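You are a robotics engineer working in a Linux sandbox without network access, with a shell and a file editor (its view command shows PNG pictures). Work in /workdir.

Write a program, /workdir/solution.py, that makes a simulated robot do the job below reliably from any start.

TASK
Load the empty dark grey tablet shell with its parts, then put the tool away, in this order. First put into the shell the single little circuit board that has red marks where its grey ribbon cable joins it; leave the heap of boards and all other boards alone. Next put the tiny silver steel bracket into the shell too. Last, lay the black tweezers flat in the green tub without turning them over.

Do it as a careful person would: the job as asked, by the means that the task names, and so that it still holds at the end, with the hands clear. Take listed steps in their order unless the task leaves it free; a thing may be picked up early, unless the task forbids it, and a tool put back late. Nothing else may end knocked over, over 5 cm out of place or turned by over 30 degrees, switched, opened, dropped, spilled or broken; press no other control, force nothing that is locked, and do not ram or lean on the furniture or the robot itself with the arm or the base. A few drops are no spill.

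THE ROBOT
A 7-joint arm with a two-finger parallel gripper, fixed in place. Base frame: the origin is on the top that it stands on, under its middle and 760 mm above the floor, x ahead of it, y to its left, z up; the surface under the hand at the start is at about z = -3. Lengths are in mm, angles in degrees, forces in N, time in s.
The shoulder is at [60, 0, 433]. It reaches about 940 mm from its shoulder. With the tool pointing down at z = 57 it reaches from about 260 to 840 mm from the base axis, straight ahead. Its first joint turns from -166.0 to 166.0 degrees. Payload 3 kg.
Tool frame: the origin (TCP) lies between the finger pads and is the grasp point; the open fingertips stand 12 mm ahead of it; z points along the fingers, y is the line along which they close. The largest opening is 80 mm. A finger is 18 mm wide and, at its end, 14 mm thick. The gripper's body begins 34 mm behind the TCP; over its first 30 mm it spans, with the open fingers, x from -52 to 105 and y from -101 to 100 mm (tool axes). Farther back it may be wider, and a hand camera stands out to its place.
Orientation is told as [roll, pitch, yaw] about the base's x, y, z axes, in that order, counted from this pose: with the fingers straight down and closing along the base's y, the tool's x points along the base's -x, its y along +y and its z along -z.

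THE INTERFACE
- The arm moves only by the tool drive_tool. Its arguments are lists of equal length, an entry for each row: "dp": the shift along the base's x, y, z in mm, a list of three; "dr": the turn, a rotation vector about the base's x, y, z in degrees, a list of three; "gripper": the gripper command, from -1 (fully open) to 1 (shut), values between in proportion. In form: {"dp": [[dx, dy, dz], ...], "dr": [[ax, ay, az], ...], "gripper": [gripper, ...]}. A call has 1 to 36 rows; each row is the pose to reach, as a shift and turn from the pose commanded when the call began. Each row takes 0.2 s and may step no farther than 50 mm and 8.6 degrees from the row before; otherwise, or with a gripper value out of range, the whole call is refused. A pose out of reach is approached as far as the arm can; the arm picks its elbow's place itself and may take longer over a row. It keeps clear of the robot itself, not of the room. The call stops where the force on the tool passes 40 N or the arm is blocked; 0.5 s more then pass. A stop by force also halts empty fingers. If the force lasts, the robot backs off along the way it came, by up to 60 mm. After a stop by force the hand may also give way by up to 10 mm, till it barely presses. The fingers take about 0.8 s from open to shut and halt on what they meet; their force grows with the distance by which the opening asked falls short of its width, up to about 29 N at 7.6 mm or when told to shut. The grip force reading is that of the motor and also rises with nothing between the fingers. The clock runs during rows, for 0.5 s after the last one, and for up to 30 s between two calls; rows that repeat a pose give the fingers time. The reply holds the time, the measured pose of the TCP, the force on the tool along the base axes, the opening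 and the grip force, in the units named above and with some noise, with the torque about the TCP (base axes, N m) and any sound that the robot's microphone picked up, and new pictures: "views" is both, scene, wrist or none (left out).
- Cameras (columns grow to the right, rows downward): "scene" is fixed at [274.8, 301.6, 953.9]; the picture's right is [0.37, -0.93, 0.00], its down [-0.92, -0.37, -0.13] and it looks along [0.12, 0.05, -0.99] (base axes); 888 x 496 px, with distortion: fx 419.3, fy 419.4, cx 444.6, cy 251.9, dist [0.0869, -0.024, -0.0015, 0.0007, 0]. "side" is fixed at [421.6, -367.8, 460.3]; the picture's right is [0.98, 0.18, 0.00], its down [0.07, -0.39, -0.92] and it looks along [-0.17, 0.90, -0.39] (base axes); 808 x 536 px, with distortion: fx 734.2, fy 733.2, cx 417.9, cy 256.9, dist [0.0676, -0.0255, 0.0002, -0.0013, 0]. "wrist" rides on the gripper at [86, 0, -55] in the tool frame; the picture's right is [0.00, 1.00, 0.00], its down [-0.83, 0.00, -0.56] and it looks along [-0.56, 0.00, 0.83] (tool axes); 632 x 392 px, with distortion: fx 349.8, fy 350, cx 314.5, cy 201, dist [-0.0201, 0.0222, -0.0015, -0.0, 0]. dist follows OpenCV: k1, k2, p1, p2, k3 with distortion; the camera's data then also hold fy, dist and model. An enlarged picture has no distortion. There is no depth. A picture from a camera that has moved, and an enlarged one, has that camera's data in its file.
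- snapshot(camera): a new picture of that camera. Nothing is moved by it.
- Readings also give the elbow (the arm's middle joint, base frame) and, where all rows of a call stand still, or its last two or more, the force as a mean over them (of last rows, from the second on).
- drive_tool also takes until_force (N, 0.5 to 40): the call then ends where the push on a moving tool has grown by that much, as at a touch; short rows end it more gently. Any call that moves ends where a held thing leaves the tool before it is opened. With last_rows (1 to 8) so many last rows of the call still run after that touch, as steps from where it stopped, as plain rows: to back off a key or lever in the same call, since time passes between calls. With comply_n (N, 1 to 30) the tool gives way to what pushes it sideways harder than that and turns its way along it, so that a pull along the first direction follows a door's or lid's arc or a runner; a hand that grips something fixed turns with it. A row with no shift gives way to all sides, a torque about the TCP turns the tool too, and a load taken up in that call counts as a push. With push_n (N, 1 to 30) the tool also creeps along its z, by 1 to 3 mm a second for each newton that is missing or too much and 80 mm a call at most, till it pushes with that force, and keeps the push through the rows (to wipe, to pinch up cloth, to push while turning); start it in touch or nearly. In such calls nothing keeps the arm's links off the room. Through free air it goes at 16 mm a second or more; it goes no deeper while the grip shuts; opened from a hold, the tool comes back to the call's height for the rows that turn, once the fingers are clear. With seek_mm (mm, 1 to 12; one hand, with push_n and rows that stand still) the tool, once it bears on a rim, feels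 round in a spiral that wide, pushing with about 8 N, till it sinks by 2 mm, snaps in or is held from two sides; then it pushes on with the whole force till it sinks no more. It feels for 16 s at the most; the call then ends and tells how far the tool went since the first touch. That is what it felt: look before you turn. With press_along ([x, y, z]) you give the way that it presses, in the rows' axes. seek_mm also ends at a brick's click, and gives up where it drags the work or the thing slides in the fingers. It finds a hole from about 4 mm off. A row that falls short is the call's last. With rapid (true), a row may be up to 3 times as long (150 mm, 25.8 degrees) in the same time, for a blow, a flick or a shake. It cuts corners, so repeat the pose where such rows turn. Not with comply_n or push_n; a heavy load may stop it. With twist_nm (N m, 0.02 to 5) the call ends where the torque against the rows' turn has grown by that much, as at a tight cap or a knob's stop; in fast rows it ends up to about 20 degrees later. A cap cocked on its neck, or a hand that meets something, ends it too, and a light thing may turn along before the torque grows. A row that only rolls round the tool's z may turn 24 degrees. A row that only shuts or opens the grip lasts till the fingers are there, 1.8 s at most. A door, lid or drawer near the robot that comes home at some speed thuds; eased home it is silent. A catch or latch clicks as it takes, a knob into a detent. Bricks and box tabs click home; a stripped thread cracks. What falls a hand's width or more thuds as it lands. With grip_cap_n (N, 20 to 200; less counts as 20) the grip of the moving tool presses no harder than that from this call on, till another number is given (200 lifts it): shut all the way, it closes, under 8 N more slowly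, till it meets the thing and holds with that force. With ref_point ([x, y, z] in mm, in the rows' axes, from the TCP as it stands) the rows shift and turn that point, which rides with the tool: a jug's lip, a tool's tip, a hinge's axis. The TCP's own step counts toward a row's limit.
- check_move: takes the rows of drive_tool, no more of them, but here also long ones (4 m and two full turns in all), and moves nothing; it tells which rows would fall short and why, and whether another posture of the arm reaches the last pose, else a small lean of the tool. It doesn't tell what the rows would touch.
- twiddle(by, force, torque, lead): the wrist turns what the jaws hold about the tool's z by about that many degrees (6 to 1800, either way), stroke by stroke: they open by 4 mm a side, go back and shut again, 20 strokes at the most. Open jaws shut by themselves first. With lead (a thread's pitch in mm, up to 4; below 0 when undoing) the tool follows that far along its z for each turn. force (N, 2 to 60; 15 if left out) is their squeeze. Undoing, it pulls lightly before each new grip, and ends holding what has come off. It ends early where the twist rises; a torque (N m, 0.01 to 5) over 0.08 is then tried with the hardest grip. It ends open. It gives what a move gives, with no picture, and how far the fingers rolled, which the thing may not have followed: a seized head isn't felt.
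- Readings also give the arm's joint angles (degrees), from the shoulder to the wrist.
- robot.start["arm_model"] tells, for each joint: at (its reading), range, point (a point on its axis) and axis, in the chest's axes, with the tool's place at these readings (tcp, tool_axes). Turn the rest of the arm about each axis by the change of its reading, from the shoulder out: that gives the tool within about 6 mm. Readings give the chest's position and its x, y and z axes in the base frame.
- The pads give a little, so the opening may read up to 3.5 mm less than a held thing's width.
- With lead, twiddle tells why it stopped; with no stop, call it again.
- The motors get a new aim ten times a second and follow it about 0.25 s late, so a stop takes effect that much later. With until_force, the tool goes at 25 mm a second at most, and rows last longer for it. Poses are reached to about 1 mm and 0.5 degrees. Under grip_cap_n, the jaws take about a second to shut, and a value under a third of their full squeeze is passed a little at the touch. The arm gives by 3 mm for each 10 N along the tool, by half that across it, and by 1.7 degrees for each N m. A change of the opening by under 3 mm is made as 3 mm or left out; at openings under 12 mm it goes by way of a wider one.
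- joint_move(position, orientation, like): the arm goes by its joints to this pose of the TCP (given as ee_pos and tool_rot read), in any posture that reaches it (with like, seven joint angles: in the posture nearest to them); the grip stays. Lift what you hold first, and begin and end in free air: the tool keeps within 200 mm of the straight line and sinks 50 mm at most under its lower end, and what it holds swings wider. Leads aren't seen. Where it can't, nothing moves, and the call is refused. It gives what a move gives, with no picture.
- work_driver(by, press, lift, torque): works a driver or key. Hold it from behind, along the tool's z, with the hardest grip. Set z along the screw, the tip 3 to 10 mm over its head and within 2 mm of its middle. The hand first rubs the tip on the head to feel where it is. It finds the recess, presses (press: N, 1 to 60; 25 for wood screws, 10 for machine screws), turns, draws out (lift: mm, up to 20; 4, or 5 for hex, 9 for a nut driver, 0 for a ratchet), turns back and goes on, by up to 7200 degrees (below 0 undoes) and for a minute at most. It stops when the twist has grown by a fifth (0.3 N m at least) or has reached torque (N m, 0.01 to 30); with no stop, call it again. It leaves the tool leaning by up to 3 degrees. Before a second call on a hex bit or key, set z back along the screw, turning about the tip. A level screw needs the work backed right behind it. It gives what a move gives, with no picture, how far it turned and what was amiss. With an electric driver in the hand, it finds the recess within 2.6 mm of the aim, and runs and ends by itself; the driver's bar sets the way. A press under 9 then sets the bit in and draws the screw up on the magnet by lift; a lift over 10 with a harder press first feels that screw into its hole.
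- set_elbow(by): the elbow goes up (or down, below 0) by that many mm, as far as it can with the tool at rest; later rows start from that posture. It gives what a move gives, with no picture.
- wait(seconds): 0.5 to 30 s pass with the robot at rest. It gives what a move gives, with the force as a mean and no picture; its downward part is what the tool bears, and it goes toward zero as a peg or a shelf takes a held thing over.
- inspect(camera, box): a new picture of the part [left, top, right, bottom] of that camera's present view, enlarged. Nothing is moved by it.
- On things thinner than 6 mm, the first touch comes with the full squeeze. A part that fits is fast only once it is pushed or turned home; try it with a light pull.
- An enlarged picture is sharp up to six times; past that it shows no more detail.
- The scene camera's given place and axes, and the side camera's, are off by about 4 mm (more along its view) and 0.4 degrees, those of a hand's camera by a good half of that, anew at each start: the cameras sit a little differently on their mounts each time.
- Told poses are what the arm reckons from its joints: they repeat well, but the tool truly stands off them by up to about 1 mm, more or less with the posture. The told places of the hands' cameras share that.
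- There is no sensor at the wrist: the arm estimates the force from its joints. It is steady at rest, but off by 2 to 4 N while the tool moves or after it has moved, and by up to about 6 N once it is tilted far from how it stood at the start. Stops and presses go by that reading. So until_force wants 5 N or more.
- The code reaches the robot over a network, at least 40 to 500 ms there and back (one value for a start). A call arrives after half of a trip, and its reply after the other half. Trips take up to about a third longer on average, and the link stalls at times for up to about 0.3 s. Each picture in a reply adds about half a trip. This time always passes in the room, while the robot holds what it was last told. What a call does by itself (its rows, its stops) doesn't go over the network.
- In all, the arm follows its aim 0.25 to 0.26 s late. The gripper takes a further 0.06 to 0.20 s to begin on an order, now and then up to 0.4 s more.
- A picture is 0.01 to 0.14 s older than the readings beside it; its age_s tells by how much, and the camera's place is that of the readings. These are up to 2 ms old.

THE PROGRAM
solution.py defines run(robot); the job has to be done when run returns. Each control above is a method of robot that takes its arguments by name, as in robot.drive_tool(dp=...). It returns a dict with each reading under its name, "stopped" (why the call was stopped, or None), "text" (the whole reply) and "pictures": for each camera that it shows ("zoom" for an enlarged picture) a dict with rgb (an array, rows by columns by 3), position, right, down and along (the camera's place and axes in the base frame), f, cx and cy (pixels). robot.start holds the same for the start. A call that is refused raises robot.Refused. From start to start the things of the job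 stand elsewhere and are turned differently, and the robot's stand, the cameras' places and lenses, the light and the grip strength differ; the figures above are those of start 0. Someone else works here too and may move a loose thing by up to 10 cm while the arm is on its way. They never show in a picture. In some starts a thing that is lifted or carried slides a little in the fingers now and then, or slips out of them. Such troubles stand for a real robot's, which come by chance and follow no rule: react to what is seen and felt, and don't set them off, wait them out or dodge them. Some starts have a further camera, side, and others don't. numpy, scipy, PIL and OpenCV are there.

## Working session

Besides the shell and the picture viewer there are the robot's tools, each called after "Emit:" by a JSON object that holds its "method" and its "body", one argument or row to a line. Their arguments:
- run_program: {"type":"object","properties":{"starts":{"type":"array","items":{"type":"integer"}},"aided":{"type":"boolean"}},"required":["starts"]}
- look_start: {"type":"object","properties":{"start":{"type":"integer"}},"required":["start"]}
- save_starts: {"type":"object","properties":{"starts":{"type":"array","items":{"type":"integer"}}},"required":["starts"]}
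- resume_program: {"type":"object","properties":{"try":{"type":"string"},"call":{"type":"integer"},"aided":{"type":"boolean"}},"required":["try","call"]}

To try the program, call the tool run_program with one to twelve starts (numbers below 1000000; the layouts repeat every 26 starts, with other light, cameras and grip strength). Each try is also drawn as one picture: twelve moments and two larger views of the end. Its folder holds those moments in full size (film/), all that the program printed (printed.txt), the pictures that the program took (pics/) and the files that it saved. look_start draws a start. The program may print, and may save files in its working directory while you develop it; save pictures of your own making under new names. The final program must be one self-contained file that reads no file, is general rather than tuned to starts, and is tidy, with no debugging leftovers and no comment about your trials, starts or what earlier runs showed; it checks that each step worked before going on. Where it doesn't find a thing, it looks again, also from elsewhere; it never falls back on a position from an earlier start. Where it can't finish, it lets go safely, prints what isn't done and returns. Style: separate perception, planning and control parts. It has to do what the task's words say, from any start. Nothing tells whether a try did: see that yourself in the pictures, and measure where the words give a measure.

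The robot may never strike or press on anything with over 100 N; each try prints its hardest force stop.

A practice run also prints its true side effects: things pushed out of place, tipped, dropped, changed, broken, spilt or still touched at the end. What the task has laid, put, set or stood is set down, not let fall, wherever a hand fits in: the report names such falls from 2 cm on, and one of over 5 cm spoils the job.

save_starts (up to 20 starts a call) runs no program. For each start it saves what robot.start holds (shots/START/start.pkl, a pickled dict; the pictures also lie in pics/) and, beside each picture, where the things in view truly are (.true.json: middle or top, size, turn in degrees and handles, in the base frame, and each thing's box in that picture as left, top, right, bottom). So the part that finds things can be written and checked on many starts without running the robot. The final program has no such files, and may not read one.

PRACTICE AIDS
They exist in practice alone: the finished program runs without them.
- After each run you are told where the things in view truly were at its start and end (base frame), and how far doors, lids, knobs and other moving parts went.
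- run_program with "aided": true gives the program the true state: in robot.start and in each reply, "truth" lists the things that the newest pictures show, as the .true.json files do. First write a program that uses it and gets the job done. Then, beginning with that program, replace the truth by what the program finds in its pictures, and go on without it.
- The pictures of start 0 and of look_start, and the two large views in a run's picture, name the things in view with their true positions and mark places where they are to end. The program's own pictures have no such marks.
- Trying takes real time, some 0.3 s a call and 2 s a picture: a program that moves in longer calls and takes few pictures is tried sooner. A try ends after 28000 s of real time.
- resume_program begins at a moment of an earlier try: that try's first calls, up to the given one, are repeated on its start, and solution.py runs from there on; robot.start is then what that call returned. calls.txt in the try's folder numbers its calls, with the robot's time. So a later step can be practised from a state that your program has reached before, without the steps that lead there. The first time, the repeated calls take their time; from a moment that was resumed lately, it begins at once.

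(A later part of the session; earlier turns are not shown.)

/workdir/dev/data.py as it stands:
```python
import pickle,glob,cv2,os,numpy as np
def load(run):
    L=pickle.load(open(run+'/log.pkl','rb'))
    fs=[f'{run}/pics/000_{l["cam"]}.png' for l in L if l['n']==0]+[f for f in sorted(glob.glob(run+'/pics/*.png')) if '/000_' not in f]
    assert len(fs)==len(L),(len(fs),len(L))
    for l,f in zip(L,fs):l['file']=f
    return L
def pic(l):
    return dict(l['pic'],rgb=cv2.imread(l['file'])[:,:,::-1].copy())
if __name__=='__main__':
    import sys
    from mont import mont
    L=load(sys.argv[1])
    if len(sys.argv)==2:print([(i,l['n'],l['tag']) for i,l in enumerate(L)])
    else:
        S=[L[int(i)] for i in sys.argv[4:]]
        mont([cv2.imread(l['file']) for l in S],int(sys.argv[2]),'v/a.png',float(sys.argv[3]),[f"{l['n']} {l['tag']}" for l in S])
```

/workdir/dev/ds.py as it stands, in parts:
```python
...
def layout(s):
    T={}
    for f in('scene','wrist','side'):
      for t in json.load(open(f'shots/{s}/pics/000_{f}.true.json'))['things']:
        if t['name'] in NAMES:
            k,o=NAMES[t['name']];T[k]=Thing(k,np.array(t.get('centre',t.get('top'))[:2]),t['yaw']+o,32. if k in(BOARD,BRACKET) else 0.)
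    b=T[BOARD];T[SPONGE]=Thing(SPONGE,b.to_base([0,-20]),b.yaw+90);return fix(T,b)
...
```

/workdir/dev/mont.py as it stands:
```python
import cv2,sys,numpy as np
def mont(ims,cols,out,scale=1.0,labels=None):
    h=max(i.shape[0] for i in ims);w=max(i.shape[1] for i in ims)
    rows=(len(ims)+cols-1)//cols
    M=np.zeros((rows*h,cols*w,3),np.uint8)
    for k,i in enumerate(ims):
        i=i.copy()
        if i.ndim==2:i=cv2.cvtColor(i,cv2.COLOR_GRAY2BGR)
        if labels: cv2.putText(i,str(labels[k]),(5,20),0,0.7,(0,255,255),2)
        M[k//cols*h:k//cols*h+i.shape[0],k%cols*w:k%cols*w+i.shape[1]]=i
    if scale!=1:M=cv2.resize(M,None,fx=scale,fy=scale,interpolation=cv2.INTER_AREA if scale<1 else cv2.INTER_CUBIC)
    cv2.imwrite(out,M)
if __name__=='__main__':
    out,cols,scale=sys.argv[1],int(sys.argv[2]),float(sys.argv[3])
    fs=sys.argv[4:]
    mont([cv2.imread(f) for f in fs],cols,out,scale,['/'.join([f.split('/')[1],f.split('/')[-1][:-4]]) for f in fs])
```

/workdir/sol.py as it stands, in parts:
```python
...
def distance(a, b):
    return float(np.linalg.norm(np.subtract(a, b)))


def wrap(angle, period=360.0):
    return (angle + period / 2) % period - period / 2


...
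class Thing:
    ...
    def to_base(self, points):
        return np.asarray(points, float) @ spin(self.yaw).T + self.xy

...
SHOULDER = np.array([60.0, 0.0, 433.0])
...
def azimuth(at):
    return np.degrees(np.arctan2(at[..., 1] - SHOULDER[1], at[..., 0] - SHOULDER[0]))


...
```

```bash
cd /workdir && cat src/40_control.py src/50_job.py; cat dev/mk.sh dev/dev.sh
```

```text
# ======================================================================================
# Control
# ======================================================================================

FULLY_OPEN = 80.0
MAX_ROWS = 36
BRISK, CAREFUL, SLOW, CREEP = 40.0, 22.0, 5.0, 0.6      # mm for each row
TOUCH_FORCE, GUARD_FORCE, HAUL_FORCE = 5.5, 9.0, 15.0
OVERSHOOT = 14.0                                        # how far below the expected ground it is felt for
SPONGE_DEPTH, SPONGE_FORCE = 4.5, 12.0                  # the tips dent the sponge, for a deep grip


class Mishap(Exception):
    """A step went wrong in a way that calls for a fresh look and another attempt."""


class Impasse(Exception):
    """A step can't be done."""


class Arm:
    """Moves the hand and the fingers and keeps the newest readings."""

    def __init__(self, robot):
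        self.robot = robot
        self.reading = robot.start
        self.opening = FULLY_OPEN

    @property
    def pose(self):
        roll, pitch, yaw = self.reading["tool_rot"]
        return Pose(np.array(self.reading["ee_pos"], float), yaw, pitch, roll)

    @property
    def width(self):
        return self.reading["width"]

    def _drive(self, poses, openings, **options):
        """Runs the rows; returns why they were stopped, or None."""
        now = self.pose
        self.reading = self.robot.drive_tool(
            dp=[(pose.at - now.at).tolist() for pose in poses],
            dr=[(pose.turn * now.turn.inv()).as_rotvec(degrees=True).tolist() for pose in poses],
            gripper=[float(1 - 2 * opening / FULLY_OPEN) for opening in openings], **options)
        return self.reading["stopped"]

    def _follow(self, goals, step, **options):
        path = []
        for goal in goals:
            path += plan_path(path[-1] if path else self.pose, goal, step)
        for first in range(0, len(path), MAX_ROWS):
            rows = path[first:first + MAX_ROWS]
            stopped = self._drive(rows, [self.opening] * len(rows), **options)
            if stopped and "left the tool" in stopped:
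                raise Mishap("it slipped")
            if stopped:
                return stopped
        return None

    def limber_up(self):
        """Turns the last joint to the middle of its range and raises the elbow, whatever the first posture."""
        pose, turn = self.pose, self.reading["joint angles"][6] + WRIST_MIDDLE
        rows = [replace(pose, yaw=pose.yaw + share * turn) for share in np.linspace(0, 1, 2 + int(abs(turn) / 7))]
        self._drive(rows, [self.opening] * len(rows))
        self.reading = self.robot.set_elbow(by=200)

    def move(self, *goals, step=BRISK):
        """Goes through the poses in free air."""
        stopped = self._follow(goals, step)
        if stopped:
            raise Mishap(stopped)

    def check_at(self, pose):
        if distance(self.pose.at, pose.at) > 6:
            raise Mishap("the arm fell short")

    def travel(self, goal, height, step=BRISK):
        """Goes to the pose, crossing over no lower than the height."""
        now = self.pose
        way = [pose.at_height(height) for pose in (now, goal) if pose.at[2] < height - 2]
        self.move(*way, goal, step=step)

    def feel(self, goal, step, force):
        """Goes towards the pose until something is touched; tells whether the move ended early."""
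        return self._follow([goal], step, until_force=force) is not None

    def work_fingers(self, gently_to, then, contact):
        """Moves the fingers in small steps to one opening, then on to another.

        A hand that leans sideways rises or sinks with them, until they meet the thing at the opening
        `contact`, so that its lower finger stays at one height."""
        count = max(1, int(abs(gently_to - self.width) / 3.2))
        steps = np.clip([*np.linspace(self.width, gently_to, count + 1)[1:], then, then, then], 0, FULLY_OPEN)
        rise = (np.maximum(steps, contact) - max(self.width, contact)) / 2
        rise *= abs(np.sin(np.radians(self.pose.roll)))
        self.opening = then
        poses = [self.pose.raised(by) for by in rise]
        if self._drive(poses, steps):
            self._drive(poses[-3:], steps[-3:])

    def pinch(self, grasp):
        """Comes down around the thing and shuts the fingers on it."""
        thing, pose, width, self.opening = grasp.thing, grasp.pose, grasp.hold.width, grasp.hold.opening
        self.move(pose.raised(45), pose.raised(42), step=CAREFUL)
        self.check_at(pose.raised(42))
        if self.feel(pose.raised(4), SLOW, GUARD_FORCE):
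            raise Mishap("something is in the fingers' way")
        if thing.kind not in PARTS:
            self.move(pose, step=SLOW)
        elif thing.z == FLOOR[SPONGE]:
            self.move(pose.raised(0.3), step=SLOW)
            self.work_fingers(width + 2.5, width + 2.5, width)
            self.feel(pose.raised(-SPONGE_DEPTH), 1.5, SPONGE_FORCE)
        else:
            self.feel(pose.raised(-OVERSHOOT), CREEP, TOUCH_FORCE)
            self.move(self.pose.raised(0.5))
        self.work_fingers(width - 3, width - 7 if thing.kind == SPONGE else 0, width)

    def haul(self, grasp, release):
        """Slides the pinched thing over the bench and lets go of it."""
        try:
            self.feel(release.pose.raised(self.pose.at[2] - grasp.pose.at[2] + 1), SLOW, HAUL_FORCE)
        finally:
            self.unhand(grasp.hold)

    def still_holds(self):
        self.reading = self.robot.wait(seconds=1)
        return self.width > EMPTY

    def lower(self, pose):
        """Brings the held thing down until it rests."""
        if self.width <= EMPTY:
            raise Mishap("it slipped")
        if self.feel(pose.raised(5), SLOW, GUARD_FORCE) and self.pose.at[2] > pose.at[2] + 25:
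            raise Mishap("something is in the way")
        self.feel(pose.raised(-OVERSHOOT), CREEP, TOUCH_FORCE)
        self.move(self.pose.raised(1))

    def unhand(self, hold):
        """Opens the fingers a little and draws them up off the thing."""
        opening = hold.width + 2 * RELEASE_GAP
        self.work_fingers(opening, opening, hold.width)
        self.move(self.pose.raised(15), step=SLOW)
        self.move(self.pose.raised(35), step=CAREFUL)
        self.opening = FULLY_OPEN


class Eyes:
    """Takes pictures and frees them of each camera's tint and of the wrist camera's mounting error."""

    def __init__(self, robot, arm):
        self.robot, self.arm = robot, arm
        scene, wrist = (robot.start["pictures"][camera] for camera in ("scene", "wrist"))
        self.overview = Picture(scene, colour_cast(scene["rgb"]))
        self.cast = colour_cast(wrist["rgb"])
        self.mount_error = find_mount_error(wrist, arm.pose, arm.width)

    def look(self):
        pose = self.arm.pose
        data = self.robot.snapshot(camera="wrist")["pictures"]["wrist"]
        picture = Picture(data, self.cast, pose.turn.apply(self.mount_error))
        for finger in on_fingers(FINGER_HULL, pose, self.arm.width):
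            picture.hide(finger)
        return picture


# ======================================================================================
# The job
# ======================================================================================

STEPS = ((BOARD, SHELL), (BRACKET, SHELL), (TWEEZERS, TUB))
ATTEMPTS = 10
HOVER, CLEAR_HEIGHT, WIDE_HEIGHT, SURVEY_HEIGHT = 75.0, 135.0, 220.0, 270.0


class Job:
    def __init__(self, robot):
        self.arm = Arm(robot)
        self.eyes = Eyes(robot, self.arm)
        self.bench = Bench(self.eyes.overview)
        self.held, self.misses, self.hauled = None, [], set()

    def view(self, thing, height, quarter_turns=0):
        self.arm.travel(plan_view(thing, height, quarter_turns), min(height, WIDE_HEIGHT))
        return self.eyes.look()

    def leads(self, kind):
        """Where the thing may be: its last place, then whatever looks like it in a sweep of the bench."""
        last = self.bench.guess(kind)
        if last.score > 0:
            yield last
        for xy in plan_sweep(last.xy, self.bench.middle):
            picture = self.view(Thing(kind, xy, 0.0), SURVEY_HEIGHT)
            if kind in (BOARD, BRACKET):
                self.bench.spot(picture, SPONGE, xy, 2 * STRAY)
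            yield from self.bench.candidates(picture, kind, xy, 2 * STRAY)[:2]

    def locate(self, kind):
        """Finds the thing and measures its place from near by."""
        height = CLEAR_HEIGHT if kind in PARTS else WIDE_HEIGHT
        for lead in self.leads(kind):
            for quarter_turns in (0, 1, -1):
                thing = self.bench.update(self.view(lead, height, quarter_turns), lead)
                if thing and distance(thing.xy, lead.xy) < 45:
                    return thing
                lead = thing or lead
        raise Impasse(f"the {kind} can't be found")

    def haul(self, thing):
        """Slides a thing a little nearer if that can be done, each kind of thing once at most."""
        if thing.kind not in MOST_HAUL or thing.kind in self.hauled:
            return False
        plan = plan_haul(thing, self.bench.riders(thing), self.bench.others(thing.kind))
        if plan is None:
            return False
        grasp, release = plan
        self.arm.travel(grasp.pose.raised(HOVER), CLEAR_HEIGHT)
        self.arm.pinch(grasp)
        self.hauled.add(thing.kind)
        self.bench.shift(thing, release.thing.xy - thing.xy)
        self.arm.haul(grasp, release)
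        return True

    def choose_grasp(self, part, container):
        """The grasp for the part, or None if something was first slid nearer for want of a good one."""
        others = self.bench.others(part.kind)
        grasp = plan_transfer(part, berths(part.kind, container, others), others, self.misses)
        if grasp:
            return None if grasp.cost > AWKWARD and self.haul(part) else grasp
        if self.haul(self.bench.support(part) or part) or self.haul(container):
            return None
        raise Impasse(f"there is no way to take the {part.kind}")

    def take(self, grasp):
        """Pinches the thing, after a last look that it is still there."""
        kind, arm = grasp.thing.kind, self.arm
        arm.travel(grasp.pose.raised(HOVER), CLEAR_HEIGHT)
        seen = self.bench.spot(self.eyes.look(), kind, grasp.thing.xy, STRAY)
        if seen and kind == TWEEZERS:           # from straight above, their thin ends can't be made out
            seen = replace(seen, xy=seen.to_base([seen.to_own(grasp.thing.xy)[0], 0]))
        if seen and seen.shift_from(grasp.thing) > 8:
            raise Mishap("it has moved")
        if seen:
            grasp = grasp.following(seen)
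        self.misses.append(grasp.pose)
        arm.pinch(grasp)
        if not grasp.hold.fits(arm.width):
            arm.unhand(grasp.hold)
            raise Mishap("the fingers missed it")
        self.held, self.misses = grasp, []

    def deliver(self, home):
        """Carries the held thing to its home and sets it down there."""
        grasp, arm = self.held, self.arm
        kind = grasp.thing.kind
        others = self.bench.others(kind)
        release = plan_release(grasp, berths(kind, self.bench.known[home], others), others)
        if release is None:
            self.put_back()
            raise Mishap(f"the {home} can't be reached with this grip")
        self.carry(release)
        picture = self.eyes.look()
        picture.hide(arm.pose.turn.apply(hanging(grasp)) + arm.pose.at)
        if not shows_floor(picture, release.thing, home):
            raise Mishap(f"the {home} has moved")
        self.set_down(release)

    def carry(self, release):
        path = plan_carry(self.arm.pose, self.held, release, self.bench.others(release.thing.kind))
        self.arm.move(self.arm.pose.raised(9), step=SLOW)
        self.arm.move(*path, step=CAREFUL)
        self.arm.check_at(path[-1])

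    def set_down(self, release):
        self.arm.lower(release.pose)
        self.held, self.bench.known[release.thing.kind] = None, release.thing
        self.arm.unhand(release.hold)

    def put_back(self):
        self.carry(self.held)
        self.set_down(self.held)

    def take_stock(self):
        """After a mishap: notes where a thing that is no longer in the fingers was lost."""
        if self.held and not self.arm.still_holds():
            self.bench.lose(self.held.thing.kind, self.arm.pose.at[:2])
            self.arm.unhand(self.held.hold)
            self.held = None

    def put(self, kind, home):
        """Works until the thing is seen lying in its home."""
        for _ in range(ATTEMPTS):
            try:
                self.take_stock()
                container = self.locate(home)
                if not self.held:
                    part = self.locate(kind)
                    if lies_in(part, container):
                        return
                    grasp = self.choose_grasp(part, container)
                    if grasp is None:
                        continue
                    self.take(grasp)
                self.deliver(home)
            except Mishap as mishap:
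                print(f"Another attempt for the {kind}: {mishap}")
        raise Impasse(f"the {kind} won't go into the {home}")

    def finish(self):
        """Leaves the hand empty and clear of everything."""
        self.take_stock()
        if self.held:
            self.put_back()
        self.arm.move(self.arm.pose.at_height(WIDE_HEIGHT))


def run(robot):
    job, to_do = Job(robot), list(STEPS)
    job.arm.limber_up()
    try:
        while to_do:
            job.put(*to_do[0])
            to_do.pop(0)
    except Impasse as impasse:
        print(f"Stopping: {impasse}.")
    job.finish()
    for kind, home in to_do:
        print(f"Not done: the {kind} is not in the {home}.")
    if not to_do:
        print("Done: board and bracket are in the shell, and the tweezers lie in the tub.")
cat src/1*.py src/2*.py src/3*.py src/4*.py $(ls src/5*.py 2>/dev/null) > sol.py
bash dev/mk.sh; cat sol.py dev/spy.py > solution.py; echo "INJECT.update($1)" >> solution.py; python3 -c "import solution"
```

```bash
cd /workdir && cat dev/spy.py dev/story.py dev/ds.py dev/t8.py dev/show.py dev/ed.py; ls runs | tail -50; ls shots | wc -l
```

```text
import pickle,time,sys,traceback
NAMES={'returned board':(BOARD,0),'steel bracket':(BRACKET,0),'tweezers':(TWEEZERS,180),'tablet shell':(SHELL,90),'green pass tub inside':(TUB,90),'screw shaker':(SHAKER,0)}
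INJECT={}
def _tag():
    f=sys._getframe(2);o=[];k=None
    while f:
        if isinstance(f.f_locals.get('self'),(Job,Arm)) and f.f_code.co_name[0]!='_':
            o.append(f.f_code.co_name);k=k or f.f_locals.get('kind')
        f=f.f_back
    return '.'.join(x for x in o[::-1] if x not in('put','move'))+' '+str(k)
class Spy:
    def __init__(s,robot):
        s.r=robot;s.start=robot.start;s.Refused=robot.Refused;s.T={};s.log=[];s.tag='start';s.n=0;s.w=80;s.src=None;s.rng=np.random.default_rng(int(robot.start['pictures']['wrist']['rgb'].sum()));s.note('start',robot.start)
    def note(s,name,r):
        seen=[]
        for t in r.get('truth',[]):
            if t['name']=='sponge':
                c=np.array(t['centre'])
                if np.linalg.norm(c-s.__dict__.get('sp',c))>3:print('   SPONGE',c)
                s.sp=c
            if t['name'] in NAMES:
                k,o=NAMES[t['name']];c=t.get('centre',t.get('top'));seen.append(k)
                z=t['foot_top_z'][0] if k in(BOARD,BRACKET) else 0
                if k==TWEEZERS:z=c[2]-4
                new=Thing(k,np.array(c[:2]),t['yaw']+o,z,t.get('tilt',0))
                if k in s.T and (new.shift_from(s.T[k])>2.5 or abs(new.z-s.T[k].z)>2):print('   TRUTH',show(new),'by',round(new.shift_from(s.T[k])))
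                s.T[k]=new
        if BOARD in s.T and SPONGE not in s.T:b=s.T[BOARD];s.T[SPONGE]=Thing(SPONGE,b.to_base([0,-20]),b.yaw+90)
        for cam,p in r.get('pictures',{}).items():
            s.log.append(dict(n=s.n,cam=cam,tag=s.tag,seen=seen,pic={k:v for k,v in p.items() if k!='rgb'},T={k:(*t.xy,t.yaw,t.z,t.score) for k,t in s.T.items()},width=s.w,src=s.src or cam,found=[]))
        if 'ee_pos' in r and name!='snapshot':
            s.w=r['width']
            print(s.n,s.tag,r['time'],np.round(r['ee_pos'],1).tolist(),np.round(r['tool_rot']).astype(int).tolist(),'Fz',r['wrist_force'][2],'w',r['width'],r['grasp_force'],'q',round(r['joint angles'][3]),round(r['joint angles'][6]),(r['stopped'] or '')[:60],[l for l in r['text'].split('\n') if 'sound' in l or 'short' in l or 'heard' in l] or '')
    def __getattr__(s,name):
        def f(**kw):
            s.n+=1;s.src=kw.get('camera');s.tag=_tag()
            cut=None
            if name=='drive_tool' and 'carry' in s.tag and len(kw['dp'])>8 and INJECT.get(s.tag.split()[1],0)>0:
                INJECT[s.tag.split()[1]]-=1;n=len(kw['dp']);cut=int(s.rng.integers(1,max(2,n*0.85)));g=float(1-2*(s.w+7)/80)
                kw=dict(dp=kw['dp'][:cut+3],dr=kw['dr'][:cut+3]);kw['gripper']=([1.0]*cut+[g]*3)[:len(kw['dp'])];print('INJECT',s.tag,cut,n)
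                r=s.r.drive_tool(**kw);s.n+=1;kw=dict(dp=[[0,0,0],[0,0,6]]+[[0,0,12]]*5,dr=[[0,0,0]]*7,gripper=[g,g,g,g,1,1,1])
            r=getattr(s.r,name)(**kw)
            if cut:r['stopped']='the held thing left the tool'
            s.note(name,r);return r
        return f
def show(t):return f'{t.kind} {t.xy.round(1)} yaw {wrap(t.yaw):.0f} z {t.z} s {t.score:.2f}'
_run=run
def run(robot):
    R=Spy(robot);cand=Bench.candidates
    def candidates(self,picture,kind,*a):
        found=cand(self,picture,kind,*a);t=R.T.get(kind)
        R.log[-1]['found']+=[(x.kind,*x.xy,x.yaw,x.z,x.score) for x in found[:1]]
        print('   SEEN',R.n,show(found[0]) if found else kind+' NONE',*(['err',round(distance(found[0].xy,t.xy) if kind==SHAKER else found[0].shift_from(t),1)] if found and t else []),[round(float(x.score),2) for x in found[1:3]] or '')
        return found
    Bench.candidates=candidates
    def logged(name):
        g=globals()[name]
        def f(*a):
            r=g(*a)
            if r and sys._getframe(1).f_code.co_name not in('plan_transfer',):print('   PLAN',name,r.hold.spot,r.hold.yaw,r.hold.gap,r.pose.at.round(1),round(wrap(r.pose.yaw)),r.pose.pitch,r.pose.roll,'cost',round(r.cost,1),show(r.thing))
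            return r
        globals()[name]=f
    logged('plan_transfer');logged('plan_release')
    try:_run(R)
    except Exception:print('CRASH',traceback.format_exc())
    R.snapshot(camera='scene')
    print('CPU',round(time.process_time()))
    pickle.dump(R.log,open('log.pkl','wb'))
    print('\n'*3+' '*3000)
import sys,glob,re
# compact story of a run: true states at rest, plans, pinch widths, messages
for pat in sys.argv[1:]:
  r,_,s=pat.partition('s')
  for run in sorted(glob.glob('runs/%03d_start%s'%(int(r),s or '*'))):
    o=[];T={};want=None
    for l in open(run+'/printed.txt'):
        l=l.rstrip()
        m=re.match(r'   TRUTH (\w+) \[\s*(\S+)\s+(\S+)\s*\] yaw (\S+) z (\S+) s (\S+)',l)
        if m:
            T[m[1]]='z%.0f t%.0f'%(float(m[5]),float(m[6]))
            if m[1] in('shell','tub','screw') and int(l.split()[-1])>8:o.append('<%s by %s>'%(m[1],l.split()[-1]))
            continue
        m=re.match(r'(\d+) (\S+) (\w+) \S+ \[\S+ \S+ (\S+)\].* w (\S+)',l)
        if m:
            want=m[3] if m[2].endswith('travel') and 'haul' not in m[2] else None
            if m[2].endswith('pinch.work_fingers') and float(l.split(' w ')[1].split()[1])>3:o.append(('haul' if 'haul' in m[2] else '')+'w%s@%.0f'%(m[5],float(m[4])-12))
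            if 'passed' in l or 'blocked' in l:o.append('<STOP %s>'%m[1])
            continue
        m=re.match(r'   SEEN (\d+) (\w+) (NONE|\[.*?\] yaw \S+ z (\S+) s (\S+)(?: err (\S+))?)',l)
        if m:
            if m[2]==want and (want in('board','bracket','tweezers') or m[3]=='NONE'):
                if want in T:o.append('{%s}'%T.pop(want))
                o.append('%s#%s'%(want[:2],m[1])+('-' if m[3]=='NONE' else '='+m[5].lstrip('0')+('/%.0f'%float(m[6]) if m[6] else '')))
        elif l.strip() and not l.startswith(('   ','0 ')):o.append('['+re.sub(r'Another attempt for the \w+: |deliver.carry |: board and.*','',l)[:90]+']')
    print(run[5:],' '.join(o)[:1100])
import sys,glob,pickle,json;sys.path.insert(0,'.');sys.path.insert(0,'dev')
from sol import *
from data import load,pic
from mont import mont
def hand(p):
    C=np.array([p['right'],p['down'],p['along']]).T
    s=pickle.load(open('shots/0/start.pkl','rb')) if not hasattr(hand,'M') else None
    if s:
        w=s['pictures']['wrist'];R0=Rotation.from_euler('xyz',s['tool_rot'],degrees=True).as_matrix()
        hand.M=R0.T@np.array([w['right'],w['down'],w['along']]).T;hand.o=R0.T@(np.array(w['position'])-s['ee_pos'])
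    R=Rotation.from_matrix(C@np.linalg.inv(hand.M));r,pi,y=R.as_euler('xyz',degrees=True)
    return Pose(np.array(p['position'])-R.apply(hand.o),y,pi,r)
def items(pattern='runs/0*',tags=None,cams=('wrist',)):
    for run in sorted(glob.glob(pattern)):
        try:L=load(run)
        except Exception as e:continue
        w=[l for l in L if l['cam']=='wrist'][0];err=find_mount_error(pic(w),hand(w['pic']),80)
        cw=colour_cast(pic(w)['rgb']);cs=colour_cast(pic(L[0])['rgb'])
        for l in L:
            if l['cam'] not in cams or (tags and not any(t in l['tag'] for t in tags)):continue
            if l['cam']=='wrist':
                h=hand(l['pic']);P=Picture(pic(l),cw,h.turn.apply(err));l['hand']=h
                for f in on_fingers(FINGER_HULL,h,l['width']):P.hide(f)
            else:P=Picture(pic(l),cs)
            l['err']=err;l['name']=run[5:].replace('_start','s')+':'+str(l['n'])
            yield l,P,{k:Thing(k,np.array(v[:2]),v[2],v[3],v[4]) for k,v in l['T'].items()}
def patch(P,t,z,hx,hy,cell):
    x,y=np.meshgrid(np.arange(-hx,hx+1e-6,cell),np.arange(hy,-hy-1e-6,-cell))
    xy=t.to_base(np.dstack([x,y]));px=P.project(np.dstack([xy,np.full_like(x,z)])).astype(np.float32)
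    return cv2.remap(P.rgb,px,None,cv2.INTER_CUBIC).clip(0,255).astype(np.uint8)[:,:,::-1].copy()
NAMES={'returned board':(BOARD,0),'steel bracket':(BRACKET,0),'tweezers':(TWEEZERS,180),'tablet shell':(SHELL,90),'green pass tub inside':(TUB,90),'screw shaker':(SHAKER,0)}
def fix(T,b):
    T[CONSOLE]=Thing(CONSOLE,b.to_base([501,-287]),b.yaw+180);T.setdefault(SHAKER,Thing(SHAKER,b.to_base([365,-10]),0));return T
def layout(s):
    T={}
    for f in('scene','wrist','side'):
      for t in json.load(open(f'shots/{s}/pics/000_{f}.true.json'))['things']:
        if t['name'] in NAMES:
            k,o=NAMES[t['name']];T[k]=Thing(k,np.array(t.get('centre',t.get('top'))[:2]),t['yaw']+o,32. if k in(BOARD,BRACKET) else 0.)
    b=T[BOARD];T[SPONGE]=Thing(SPONGE,b.to_base([0,-20]),b.yaw+90);return fix(T,b)
def scenes():
    for s in range(26):
        d=pickle.load(open(f'shots/{s}/start.pkl','rb'))['pictures']['scene'];yield dict(name=f'shot{s}',tag='scene',cam='scene'),Picture(d,colour_cast(d['rgb'])),layout(s)
def fixed(*a,**k):
    for l,P,T in items(*a,**k):
        s=T[SPONGE];yield l,P,fix(T,Thing(BOARD,s.to_base([20,0]),s.yaw-90))
def visible(P,t):
    xy=t.to_base(grid(np.linspace(-.5,.5,7),np.linspace(-.5,.5,7))*SIZE[t.kind][:2]);px=P.project(np.c_[xy,np.full(49,t.z+PATTERNS[t.kind].height)]).astype(np.float32)
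    return float(cv2.remap(P.usable,px[None],None,cv2.INTER_NEAREST).mean())
def draw(P,things,cols=((255,255,0),(0,0,255),(255,0,255),(255,0,255),(255,0,255))):
    im=P.rgb.astype(np.uint8)[:,:,::-1].copy()
    for t,c in zip(things,cols):cv2.polylines(im,[P.project(np.c_[t.outline(),np.full(4,t.z+PATTERNS[t.kind].height)]).astype(np.int32)],True,c,1)
    return cv2.resize(im,(632,392),interpolation=cv2.INTER_AREA) if im.shape[1]!=632 else im
from ds import *
import time
def desc(g):return f'{g.hold.spot} {g.hold.yaw} p{g.pose.pitch:.0f} r{g.pose.roll:.0f} c{g.cost:.1f} S{stretch(g.pose.at,g.pose.turn.apply([0,0,1])):.0f}'
for s in map(int,sys.argv[1:]):
    T=layout(s);B=Bench.__new__(Bench);B.known=T;done=set()
    for k,h in((BOARD,SHELL),(BRACKET,SHELL),(TWEEZERS,TUB)):
      for _ in range(4):
        ot=B.others(k);pl=berths(k,T[h],ot);g=plan_transfer(T[k],pl,ot)
        mv=[] if g and g.cost<AWKWARD else [T[k]] if g else [B.support(T[k]) or T[k],T[h]]
        print(s,k,g and desc(g));H=None
        for t in mv:
            if t.kind in MOST_HAUL and t.kind not in done:
                H=plan_haul(t,B.riders(t),B.others(t.kind))
                if H:done.add(t.kind);d=H[1].thing.xy-t.xy;print('   haul',t.kind,desc(H[0]),'>',desc(H[1]),d.round(),round(distance(H[1].thing.xy,SHOULDER[:2])));B.shift(t,d);break
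        if H:continue
        if g:r=plan_release(g,pl,ot);T[k]=r.thing;print('     >',desc(r))
        break
import sys;sys.path.insert(0,'dev')
from ds import *
# usage: show.py cols scale run:n run:n ...
ims=[];labs=[]
for a in sys.argv[3:]:
    r,ns=a.split(':');run=glob.glob('runs/%03d_start%s'%(int(r.split('s')[0]),r.split('s')[1]))[0]
    for l,P,T in items(run,None,('wrist','scene')):
        if str(l['n']) in ns.split(',') and not(l['n']==0 and l['cam']=='wrist'):
            im=cv2.imread(l['file'])
            for k,x,y,yaw,z,s in l.get('found',[]):
                t=Thing(k,np.array([x,y]),yaw,z);px=P.project(np.c_[t.to_base(corners(SIZE[k][0]/2+2,SIZE[k][1]/2+2)),np.full(4,z+PATTERNS[k].height)]).astype(np.int32)
                cv2.polylines(im,[px],True,(0,255,255),1);cv2.putText(im,'%.2f'%s,tuple(map(int,px[0])),0,.4,(0,255,255),1)
            ims.append(im if im.shape[1]==632 else cv2.resize(im,(632,353),interpolation=cv2.INTER_AREA));labs.append(l['name'])
mont(ims,int(sys.argv[1]),'v/a.png',float(sys.argv[2]),labs)
class F:
    def __init__(s,p):s.p=p;s.s=open(p).read()
    def sub(s,a,b,new):
        i=s.s.index(a);j=s.s.index(b,i) if b else len(s.s);s.s=s.s[:i]+new+s.s[j:];return s
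    def rep(s,a,b):
        assert a in s.s,a
        s.s=s.s.replace(a,b);return s
    def __enter__(s):return s
    def __exit__(s,t,*a):
        if t is None:open(s.p,'w').write(s.s)
005_start11
005_start20
006_start20
007_start3
008_start2
008_start8
009_start32
009_start35
009_start39
009_start42
009_start43
009_start45
009_start46
009_start49
009_start50
009_start51
010_start2
010_start32
010_start39
010_start42
011_start0
011_start4
012_start4
013_start4
014_start0
014_start10
014_start4
014_start5
014_start6
014_start7
015_start1
015_start10
015_start12
015_start15
015_start7
015_start9
016_start21
017_start20
017_start24
017_start3
017_start8
018_start13
018_start14
018_start16
018_start17
018_start18
018_start24
019_start18
020_start18
021_start18
26
```

View /workdir/start0/pics/000_scene.png

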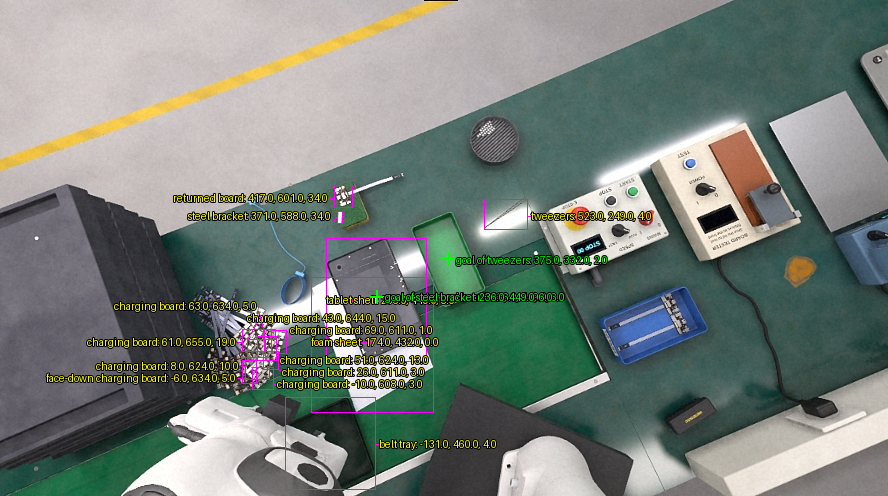

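```bash
cd /workdir && bash dev/mk.sh; head -c 600 runs/018_start18/calls.txt; echo; grep -n -E "^(9[0-9]|10[0-9]|11[0-4]) |PLAN|TRUTH" runs/018_start24/printed.txt | tail -42 | cut -c1-190; python3 dev/t8.py 24 20 3; cat dev/t6.py; python3 - <<'E'
import pickle
for s in range(26):
    d=pickle.load(open(f'/workdir/shots/{s}/start.pkl','rb'));print(s,[round(x) for x in d['joint angles']],[round(x) for x in d['ee_pos']])
print(d['arm_model'])
E
```

```text
1 11.6 s drive_tool
2 12.7 s set_elbow
3 17.1 s drive_tool
4 17.4 s snapshot
5 21.2 s drive_tool
6 21.5 s snapshot
7 30.1 s drive_tool
8 30.3 s snapshot
9 34.5 s drive_tool
10 37.2 s drive_tool
11 38.4 s drive_tool
12 40.8 s drive_tool
13 42.3 s drive_tool
14 44.7 s drive_tool
15 47.2 s drive_tool
16 51.0 s drive_tool
17 53.8 s drive_tool
18 55.5 s wait
19 59.5 s drive_tool
20 61.5 s drive_tool
21 62.7 s drive_tool
22 68.3 s drive_tool
23 68.6 s snapshot
24 71.9 s drive_tool
25 72.2 s snapshot
26 77.9 s drive_tool
27 78.2 s snapshot
28 81.7 s drive_tool
29 84.5 s drive_tool
30 85.5 s drive_too
26:   PLAN plan_release (2, 0) 180 6 [261.2 532.8  15. ] 121 0.0 0.0 cost 3.5 board [260.1 534.5] yaw -59 z 3.0 s 0.00
27:   TRUTH board [269. 720.] yaw 0 z 38.0 s 0.00 by 1
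28:   TRUTH bracket [270. 663.] yaw -179 z 32.0 s 0.00 by 4
31:   TRUTH board [274. 722.] yaw -54 z 32.0 s 0.00 by 25
45:   PLAN plan_transfer (2, 0) 180 6 [274.7 720.1  44. ] 126 0.0 0.0 cost 0.3 board [273.5 721.7] yaw -54 z 32.0 s 1.23
54:   PLAN plan_release (2, 0) 180 6 [260.8 532.6  15. ] 121 0.0 0.0 cost 3.2 board [259.7 534.3] yaw -59 z 3.0 s 0.00
55:   TRUTH board [274. 722.] yaw -53 z 38.0 s 0.00 by 1
57:   TRUTH board [261. 534.] yaw -59 z 38.0 s 15.00 by 187
59:   TRUTH board [260. 535.] yaw -60 z 9.0 s 0.00 by 2
61:   TRUTH board [260. 536.] yaw -60 z 5.0 s 0.00 by 1
64:   TRUTH board [260. 536.] yaw -60 z 3.0 s 0.00 by 0
84:   PLAN plan_transfer (0, 0) 90 5 [269.1 662.1  44. ] 91 0.0 0.0 cost 0.2 bracket [269.1 662.1] yaw 1 z 32.0 s 0.75
93:   PLAN plan_release (0, 0) 90 5 [259.8 462.9  15. ] 31 0.0 0.0 cost 2.2 bracket [259.8 462.9] yaw -59 z 3.0 s 0.00
94:   TRUTH bracket [270. 662.] yaw -180 z 37.0 s 1.00 by 1
97:   TRUTH bracket [272. 663.] yaw 179 z 32.0 s 0.00 by 2
111:   PLAN plan_transfer (0, 0) 90 5 [271.1 661.8  44. ] 90 0.0 0.0 cost 0.2 bracket [271.1 661.8] yaw 0 z 32.0 s 0.84
120:   PLAN plan_release (0, 0) 90 5 [259.8 462.9  15. ] 31 0.0 0.0 cost 2.2 bracket [259.8 462.9] yaw -59 z 3.0 s 0.00
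121:   TRUTH bracket [273. 662.] yaw -180 z 38.0 s 1.00 by 1
123:   TRUTH bracket [261. 464.] yaw 121 z 41.0 s 1.00 by 207
125:   TRUTH bracket [261. 463.] yaw 121 z 9.0 s 1.00 by 1
127:   TRUTH bracket [261. 464.] yaw 121 z 4.0 s 1.00 by 1
136:91 locate.leads.view.travel bracket 229.2 [194.3, 396.9, 269.2] [0, 0, 45] Fz -1.5 w 79.9 0.1 q 152 25  
139:93 locate.view.travel bracket 234.0 [255.8, 446.5, 135.6] [0, 0, 75] Fz -1.0 w 79.9 0.0 q 138 -3  
142:95 locate.view.travel tub 241.6 [382.3, 446.6, 220.4] [0, 0, 43] Fz -1.5 w 79.9 0.1 q 127 12  
144:97 locate.view.travel tweezers 245.5 [412.5, 719.9, 130.8] [-4, -7, 91] Fz 0.1 w 79.9 0.3 q 57 -22  
146:   PLAN plan_transfer (34, 0) 144 15.2 [446.6 737.2  18.6] 100 -28.0 -8.0 cost 27.1 tweezers [424.1 759.6] yaw -44 z 0.0 s 0.92
147:   PLAN plan_release (34, 0) 144 15.2 [428.9 636.9  20.9] 136 -24.0 4.0 cost 9.8 tweezers [404.9 657.4] yaw -44 z 0.0 s 0.92
148:99 choose_grasp.haul.travel tweezers 252.6 [446.8, 737.2, 94.5] [-8, -28, 100] Fz 0.6 w 79.9 0.0 q 60 -39  
149:100 choose_grasp.haul.pinch tweezers 254.0 [446.8, 737.5, 60.1] [-8, -28, 100] Fz 1.2 w 34.9 0.1 q 53 -41  
150:101 choose_grasp.haul.pinch.feel tweezers 256.7 [445.9, 737.1, 22.7] [-8, -28, 100] Fz 0.7 w 34.9 0.0 q 43 -42  
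151:102 choose_grasp.haul.pinch.feel tweezers 259.9 [446.6, 736.9, 18.0] [-8, -28, 100] Fz 0.3 w 34.9 0.0 q 40 -43 stopped in row 12: the force on the tool changed by as much  
152:103 choose_grasp.haul.pinch tweezers 260.8 [446.6, 737.0, 18.0] [-8, -28, 100] Fz 0.6 w 34.9 0.1 q 40 -43  
153:   TRUTH tweezers [444. 778.] yaw -39 z -1.0 s 90.00 by 33
154:104 choose_grasp.haul.pinch.work_fingers tweezers 264.8 [446.8, 736.9, 16.7] [-8, -28, 100] Fz -0.3 w 0.0 32.0 q 40 -43  
155:   TRUTH tub [438. 471.] yaw -104 z 0 s 0.00 by 53
156:105 choose_grasp.haul.haul.feel tweezers 270.1 [429.4, 636.9, 19.3] [4, -24, 136] Fz 0.2 w 0.0 31.8 q 62 -85  
157:106 choose_grasp.haul.haul.unhand.work_fingers tweezers 272.4 [429.4, 637.1, 19.5] [4, -24, 136] Fz 0.1 w 14.0 0.1 q 62 -85  
158:107 choose_grasp.haul.haul.unhand tweezers 274.4 [428.9, 636.9, 35.0] [4, -24, 136] Fz -1.0 w 14.0 0.1 q 65 -84  
159:108 choose_grasp.haul.haul.unhand tweezers 275.6 [428.4, 636.8, 70.5] [4, -24, 136] Fz -1.2 w 14.0 0.1 q 70 -83  
160:109 locate.view.travel tub 281.4 [383.0, 453.8, 219.6] [0, 0, 45] Fz -1.0 w 79.9 0.0 q 126 16  
162:111 locate.view.travel tweezers 284.9 [405.6, 638.4, 134.4] [0, 0, 91] Fz -0.8 w 79.9 0.0 q 79 -18  
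165:113 locate.view.travel tweezers 292.1 [442.7, 740.0, 132.5] [-15, 10, -174] Fz -1.4 w 79.9 0.1 q 52 -110  
24 board (2, 0) 180 p0 r0 c0.5 S687
     > (2, 0) 180 p0 r0 c3.5 S529
24 bracket (0, 0) 270 p0 r0 c0.2 S636
     > (0, 0) 270 p0 r0 c2.2 S470
24 tweezers (34, 0) 144 p-28 r-8 c26.8 S714
   haul tweezers (34, 0) 144 p-28 r-8 c26.8 S714 > (34, 0) 144 p-24 r4 c11.1 S682 [ -19. -102.] 743
24 tweezers (-15, 0) 180 p0 r0 c0.9 S693
     > (-15, 0) 180 p0 r0 c2.3 S586
20 board (2, 0) 180 p0 r0 c0.5 S653
     > (2, 0) 180 p0 r0 c3.1 S427
20 bracket (0, 0) 270 p0 r0 c0.2 S603
     > (0, 0) 270 p0 r0 c2.1 S372
20 tweezers (-52, 0) 0 p-24 r-12 c21.1 S715
   haul tweezers (-35, 0) -24 p-28 r-8 c21.0 S711 > (-35, 0) -24 p-24 r4 c8.2 S665 [-101.  -24.] 736
20 tweezers (5, 0) 0 p0 r0 c1.1 S684
     > (5, 0) 0 p0 r0 c2.3 S558
3 board None
   haul sponge (-36, 0) 0 p-40 r-4 c13.7 S707 > (-36, 0) 0 p-40 r0 c32.1 S678 [-19.  35.] 817
3 board (-2, 0) 180 p40 r0 c7.1 S706
     > (-2, 0) 180 p40 r0 c4.1 S698
3 bracket (0, 0) 90 p-8 r0 c1.1 S696
     > (0, 0) 90 p-8 r0 c2.4 S587
3 tweezers (34, 0) -48 p36 r4 c25.9 S699
   haul tweezers (34, 0) 180 p-28 r-8 c18.9 S711 > (34, 0) 180 p-28 r0 c20.5 S664 [-110.   22.] 772
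3 tweezers None
   haul tub (94, -26) 90 p-20 r0 c3.4 S702 > (94, -26) 90 p-20 r0 c36.6 S671 [-33.  22.] 838
3 tweezers (34, 0) 180 p-20 r-4 c14.9 S661
     > (34, 0) 180 p-16 r-4 c12.4 S711
from ds import *
ims=[];labs=[]
for s in map(int,sys.argv[1:]):
    d=pickle.load(open(f'shots/{s}/start.pkl','rb'))['pictures']['scene'];P=Picture(d,colour_cast(d['rgb']));T=layout(s)
    f=Thing(TUB,T[TUB].xy,T[BOARD].yaw);im=patch(P,f,10,480,330,1.5)
    for r,c in((780,(0,255,255)),(850,(0,0,255))):
        p=f.to_own(SHOULDER[:2]+r*spin(np.arange(0,360,1))[:,0].T);cv2.polylines(im,[np.int32(np.c_[(p[:,0]+480)/1.5,(330-p[:,1])/1.5])],True,c,1)
    ims.append(im);labs.append(str(s))
mont(ims,2,'v/a.png',1,labs)
0 [56, -7, 38, 146, 7, 40, 88] [34, 447, 307]
1 [-125, 2, -3, 146, 0, 31, -129] [-222, -355, 253]
2 [73, 7, 0, 135, 0, 38, 73] [207, 487, 275]
3 [-71, 6, -1, 129, 0, 46, -72] [228, -506, 323]
4 [92, 8, -4, 140, 1, 32, 87] [77, 488, 249]
5 [20, -18, 2, 157, 1, 41, 22] [412, 148, 314]
6 [29, 7, 1, 136, 0, 37, 30] [497, 252, 271]
7 [26, 55, 89, 145, -69, 62, -195] [-147, 375, 250]
8 [63, -16, 36, 159, 16, 35, 84] [23, 376, 280]
9 [76, 11, 1, 130, 0, 39, 78] [174, 520, 275]
10 [18, -5, 3, 153, 0, 31, 21] [447, 149, 262]
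11 [-90, -15, 0, 159, 0, 36, -90] [59, -379, 292]
12 [-69, 2, 0, 152, 0, 26, -69] [210, -394, 231]
13 [130, 15, -24, 128, 10, 38, 98] [-84, 526, 262]
14 [57, -12, 2, 150, 0, 42, 58] [280, 361, 324]
15 [98, 12, -9, 129, 3, 39, 87] [68, 540, 271]
16 [40, -3, 2, 149, 0, 34, 42] [386, 294, 276]
17 [76, -5, 3, 142, 0, 42, 78] [152, 455, 319]
18 [119, 17, -26, 125, 12, 40, 86] [23, 558, 264]
19 [-36, -3, 0, 142, 0, 41, -36] [438, -278, 310]
20 [-50, 7, 38, 140, -7, 35, -6] [537, -95, 265]
21 [53, 5, 1, 148, 0, 28, 54] [323, 361, 233]
22 [74, -2, 2, 146, 0, 36, 76] [167, 438, 282]
23 [-77, -3, 0, 155, 0, 29, -77] [151, -398, 249]
24 [80, 0, 1, 145, 0, 35, 80] [135, 453, 276]
25 [-49, -10, -1, 154, 0, 36, -49] [322, -308, 290]
{'at': [-48.6, -10.35, -1.04, 154.3, -0.29, 36.1, -49.32], 'range': [[-164.0, 164.0], [-99.0, 99.0], [-164.0, 164.0], [6.0, 174.0], [-164.0, 164.0], [-33.0, 179.0], [-209.0, 119.0]], 'point': [[60.0, 0.0, 0.0], [60.0, 0.0, 0.0], [22.4, 42.6, 310.9], [75.0, -19.3, 325.7], [265.2, -241.7, 63.8], [265.2, -241.7, 63.8], [322.5, -308.4, -43.3]], 'axis': [[0.0, 0.0, 1.0], [0.7501, 0.6613, 0.0], [-0.1189, 0.1348, 0.9837], [0.7618, 0.6478, 0.0033], [0.3833, -0.4466, -0.8085], [0.7591, 0.6509, 0.0003], [-0.0003, 0.0008, -1.0]], 'slides': [False, False, False, False, False, False, False], 'tcp': [322.4, -308.3, -143.3], 'tool_axes': [[-1.0, 0.0012, 0.0003], [0.0012, 1.0, 0.0008], [-0.0003, 0.0008, -1.0]]}
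```

```bash
cd /workdir && python3 dev/t6.py 24 20 3 0; cp v/a.png v/b.png; python3 dev/show.py 2 1 18s24:96,98,110,112; python3 - <<'E'
import sys;sys.path.insert(0,'dev')
from ds import *
for s in range(26):
    T=layout(s);t=T[TWEEZERS];ends=t.to_base([[-60,0],[60,0]])
    print(s,round(distance(t.xy,SHOULDER[:2])),[round(distance(e,SHOULDER[:2])) for e in ends],'angle to radial',round(wrap(t.yaw-azimuth(t.xy))))
E
```

```text
0 526 [499, 558] angle to radial -60
1 488 [459, 522] angle to radial 58
2 722 [702, 746] angle to radial 69
3 847 [890, 807] angle to radial -134
4 673 [635, 714] angle to radial 49
5 490 [490, 497] angle to radial 87
6 637 [633, 647] angle to radial -83
7 663 [644, 687] angle to radial -69
8 808 [765, 852] angle to radial -43
9 804 [842, 769] angle to radial -128
10 685 [730, 643] angle to radial -136
11 387 [332, 443] angle to radial -22
12 417 [357, 477] angle to radial 4
13 655 [696, 616] angle to radial -132
14 668 [727, 610] angle to radial -166
15 806 [855, 759] angle to radial 143
16 641 [668, 618] angle to radial -115
17 652 [651, 659] angle to radial 86
18 719 [753, 689] angle to radial 122
19 733 [740, 731] angle to radial -94
20 840 [818, 866] angle to radial 67
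21 644 [702, 587] angle to radial -162
22 776 [717, 835] angle to radial -9
23 676 [679, 678] angle to radial 91
24 843 [864, 825] angle to radial -109
25 708 [768, 649] angle to radial 171
```

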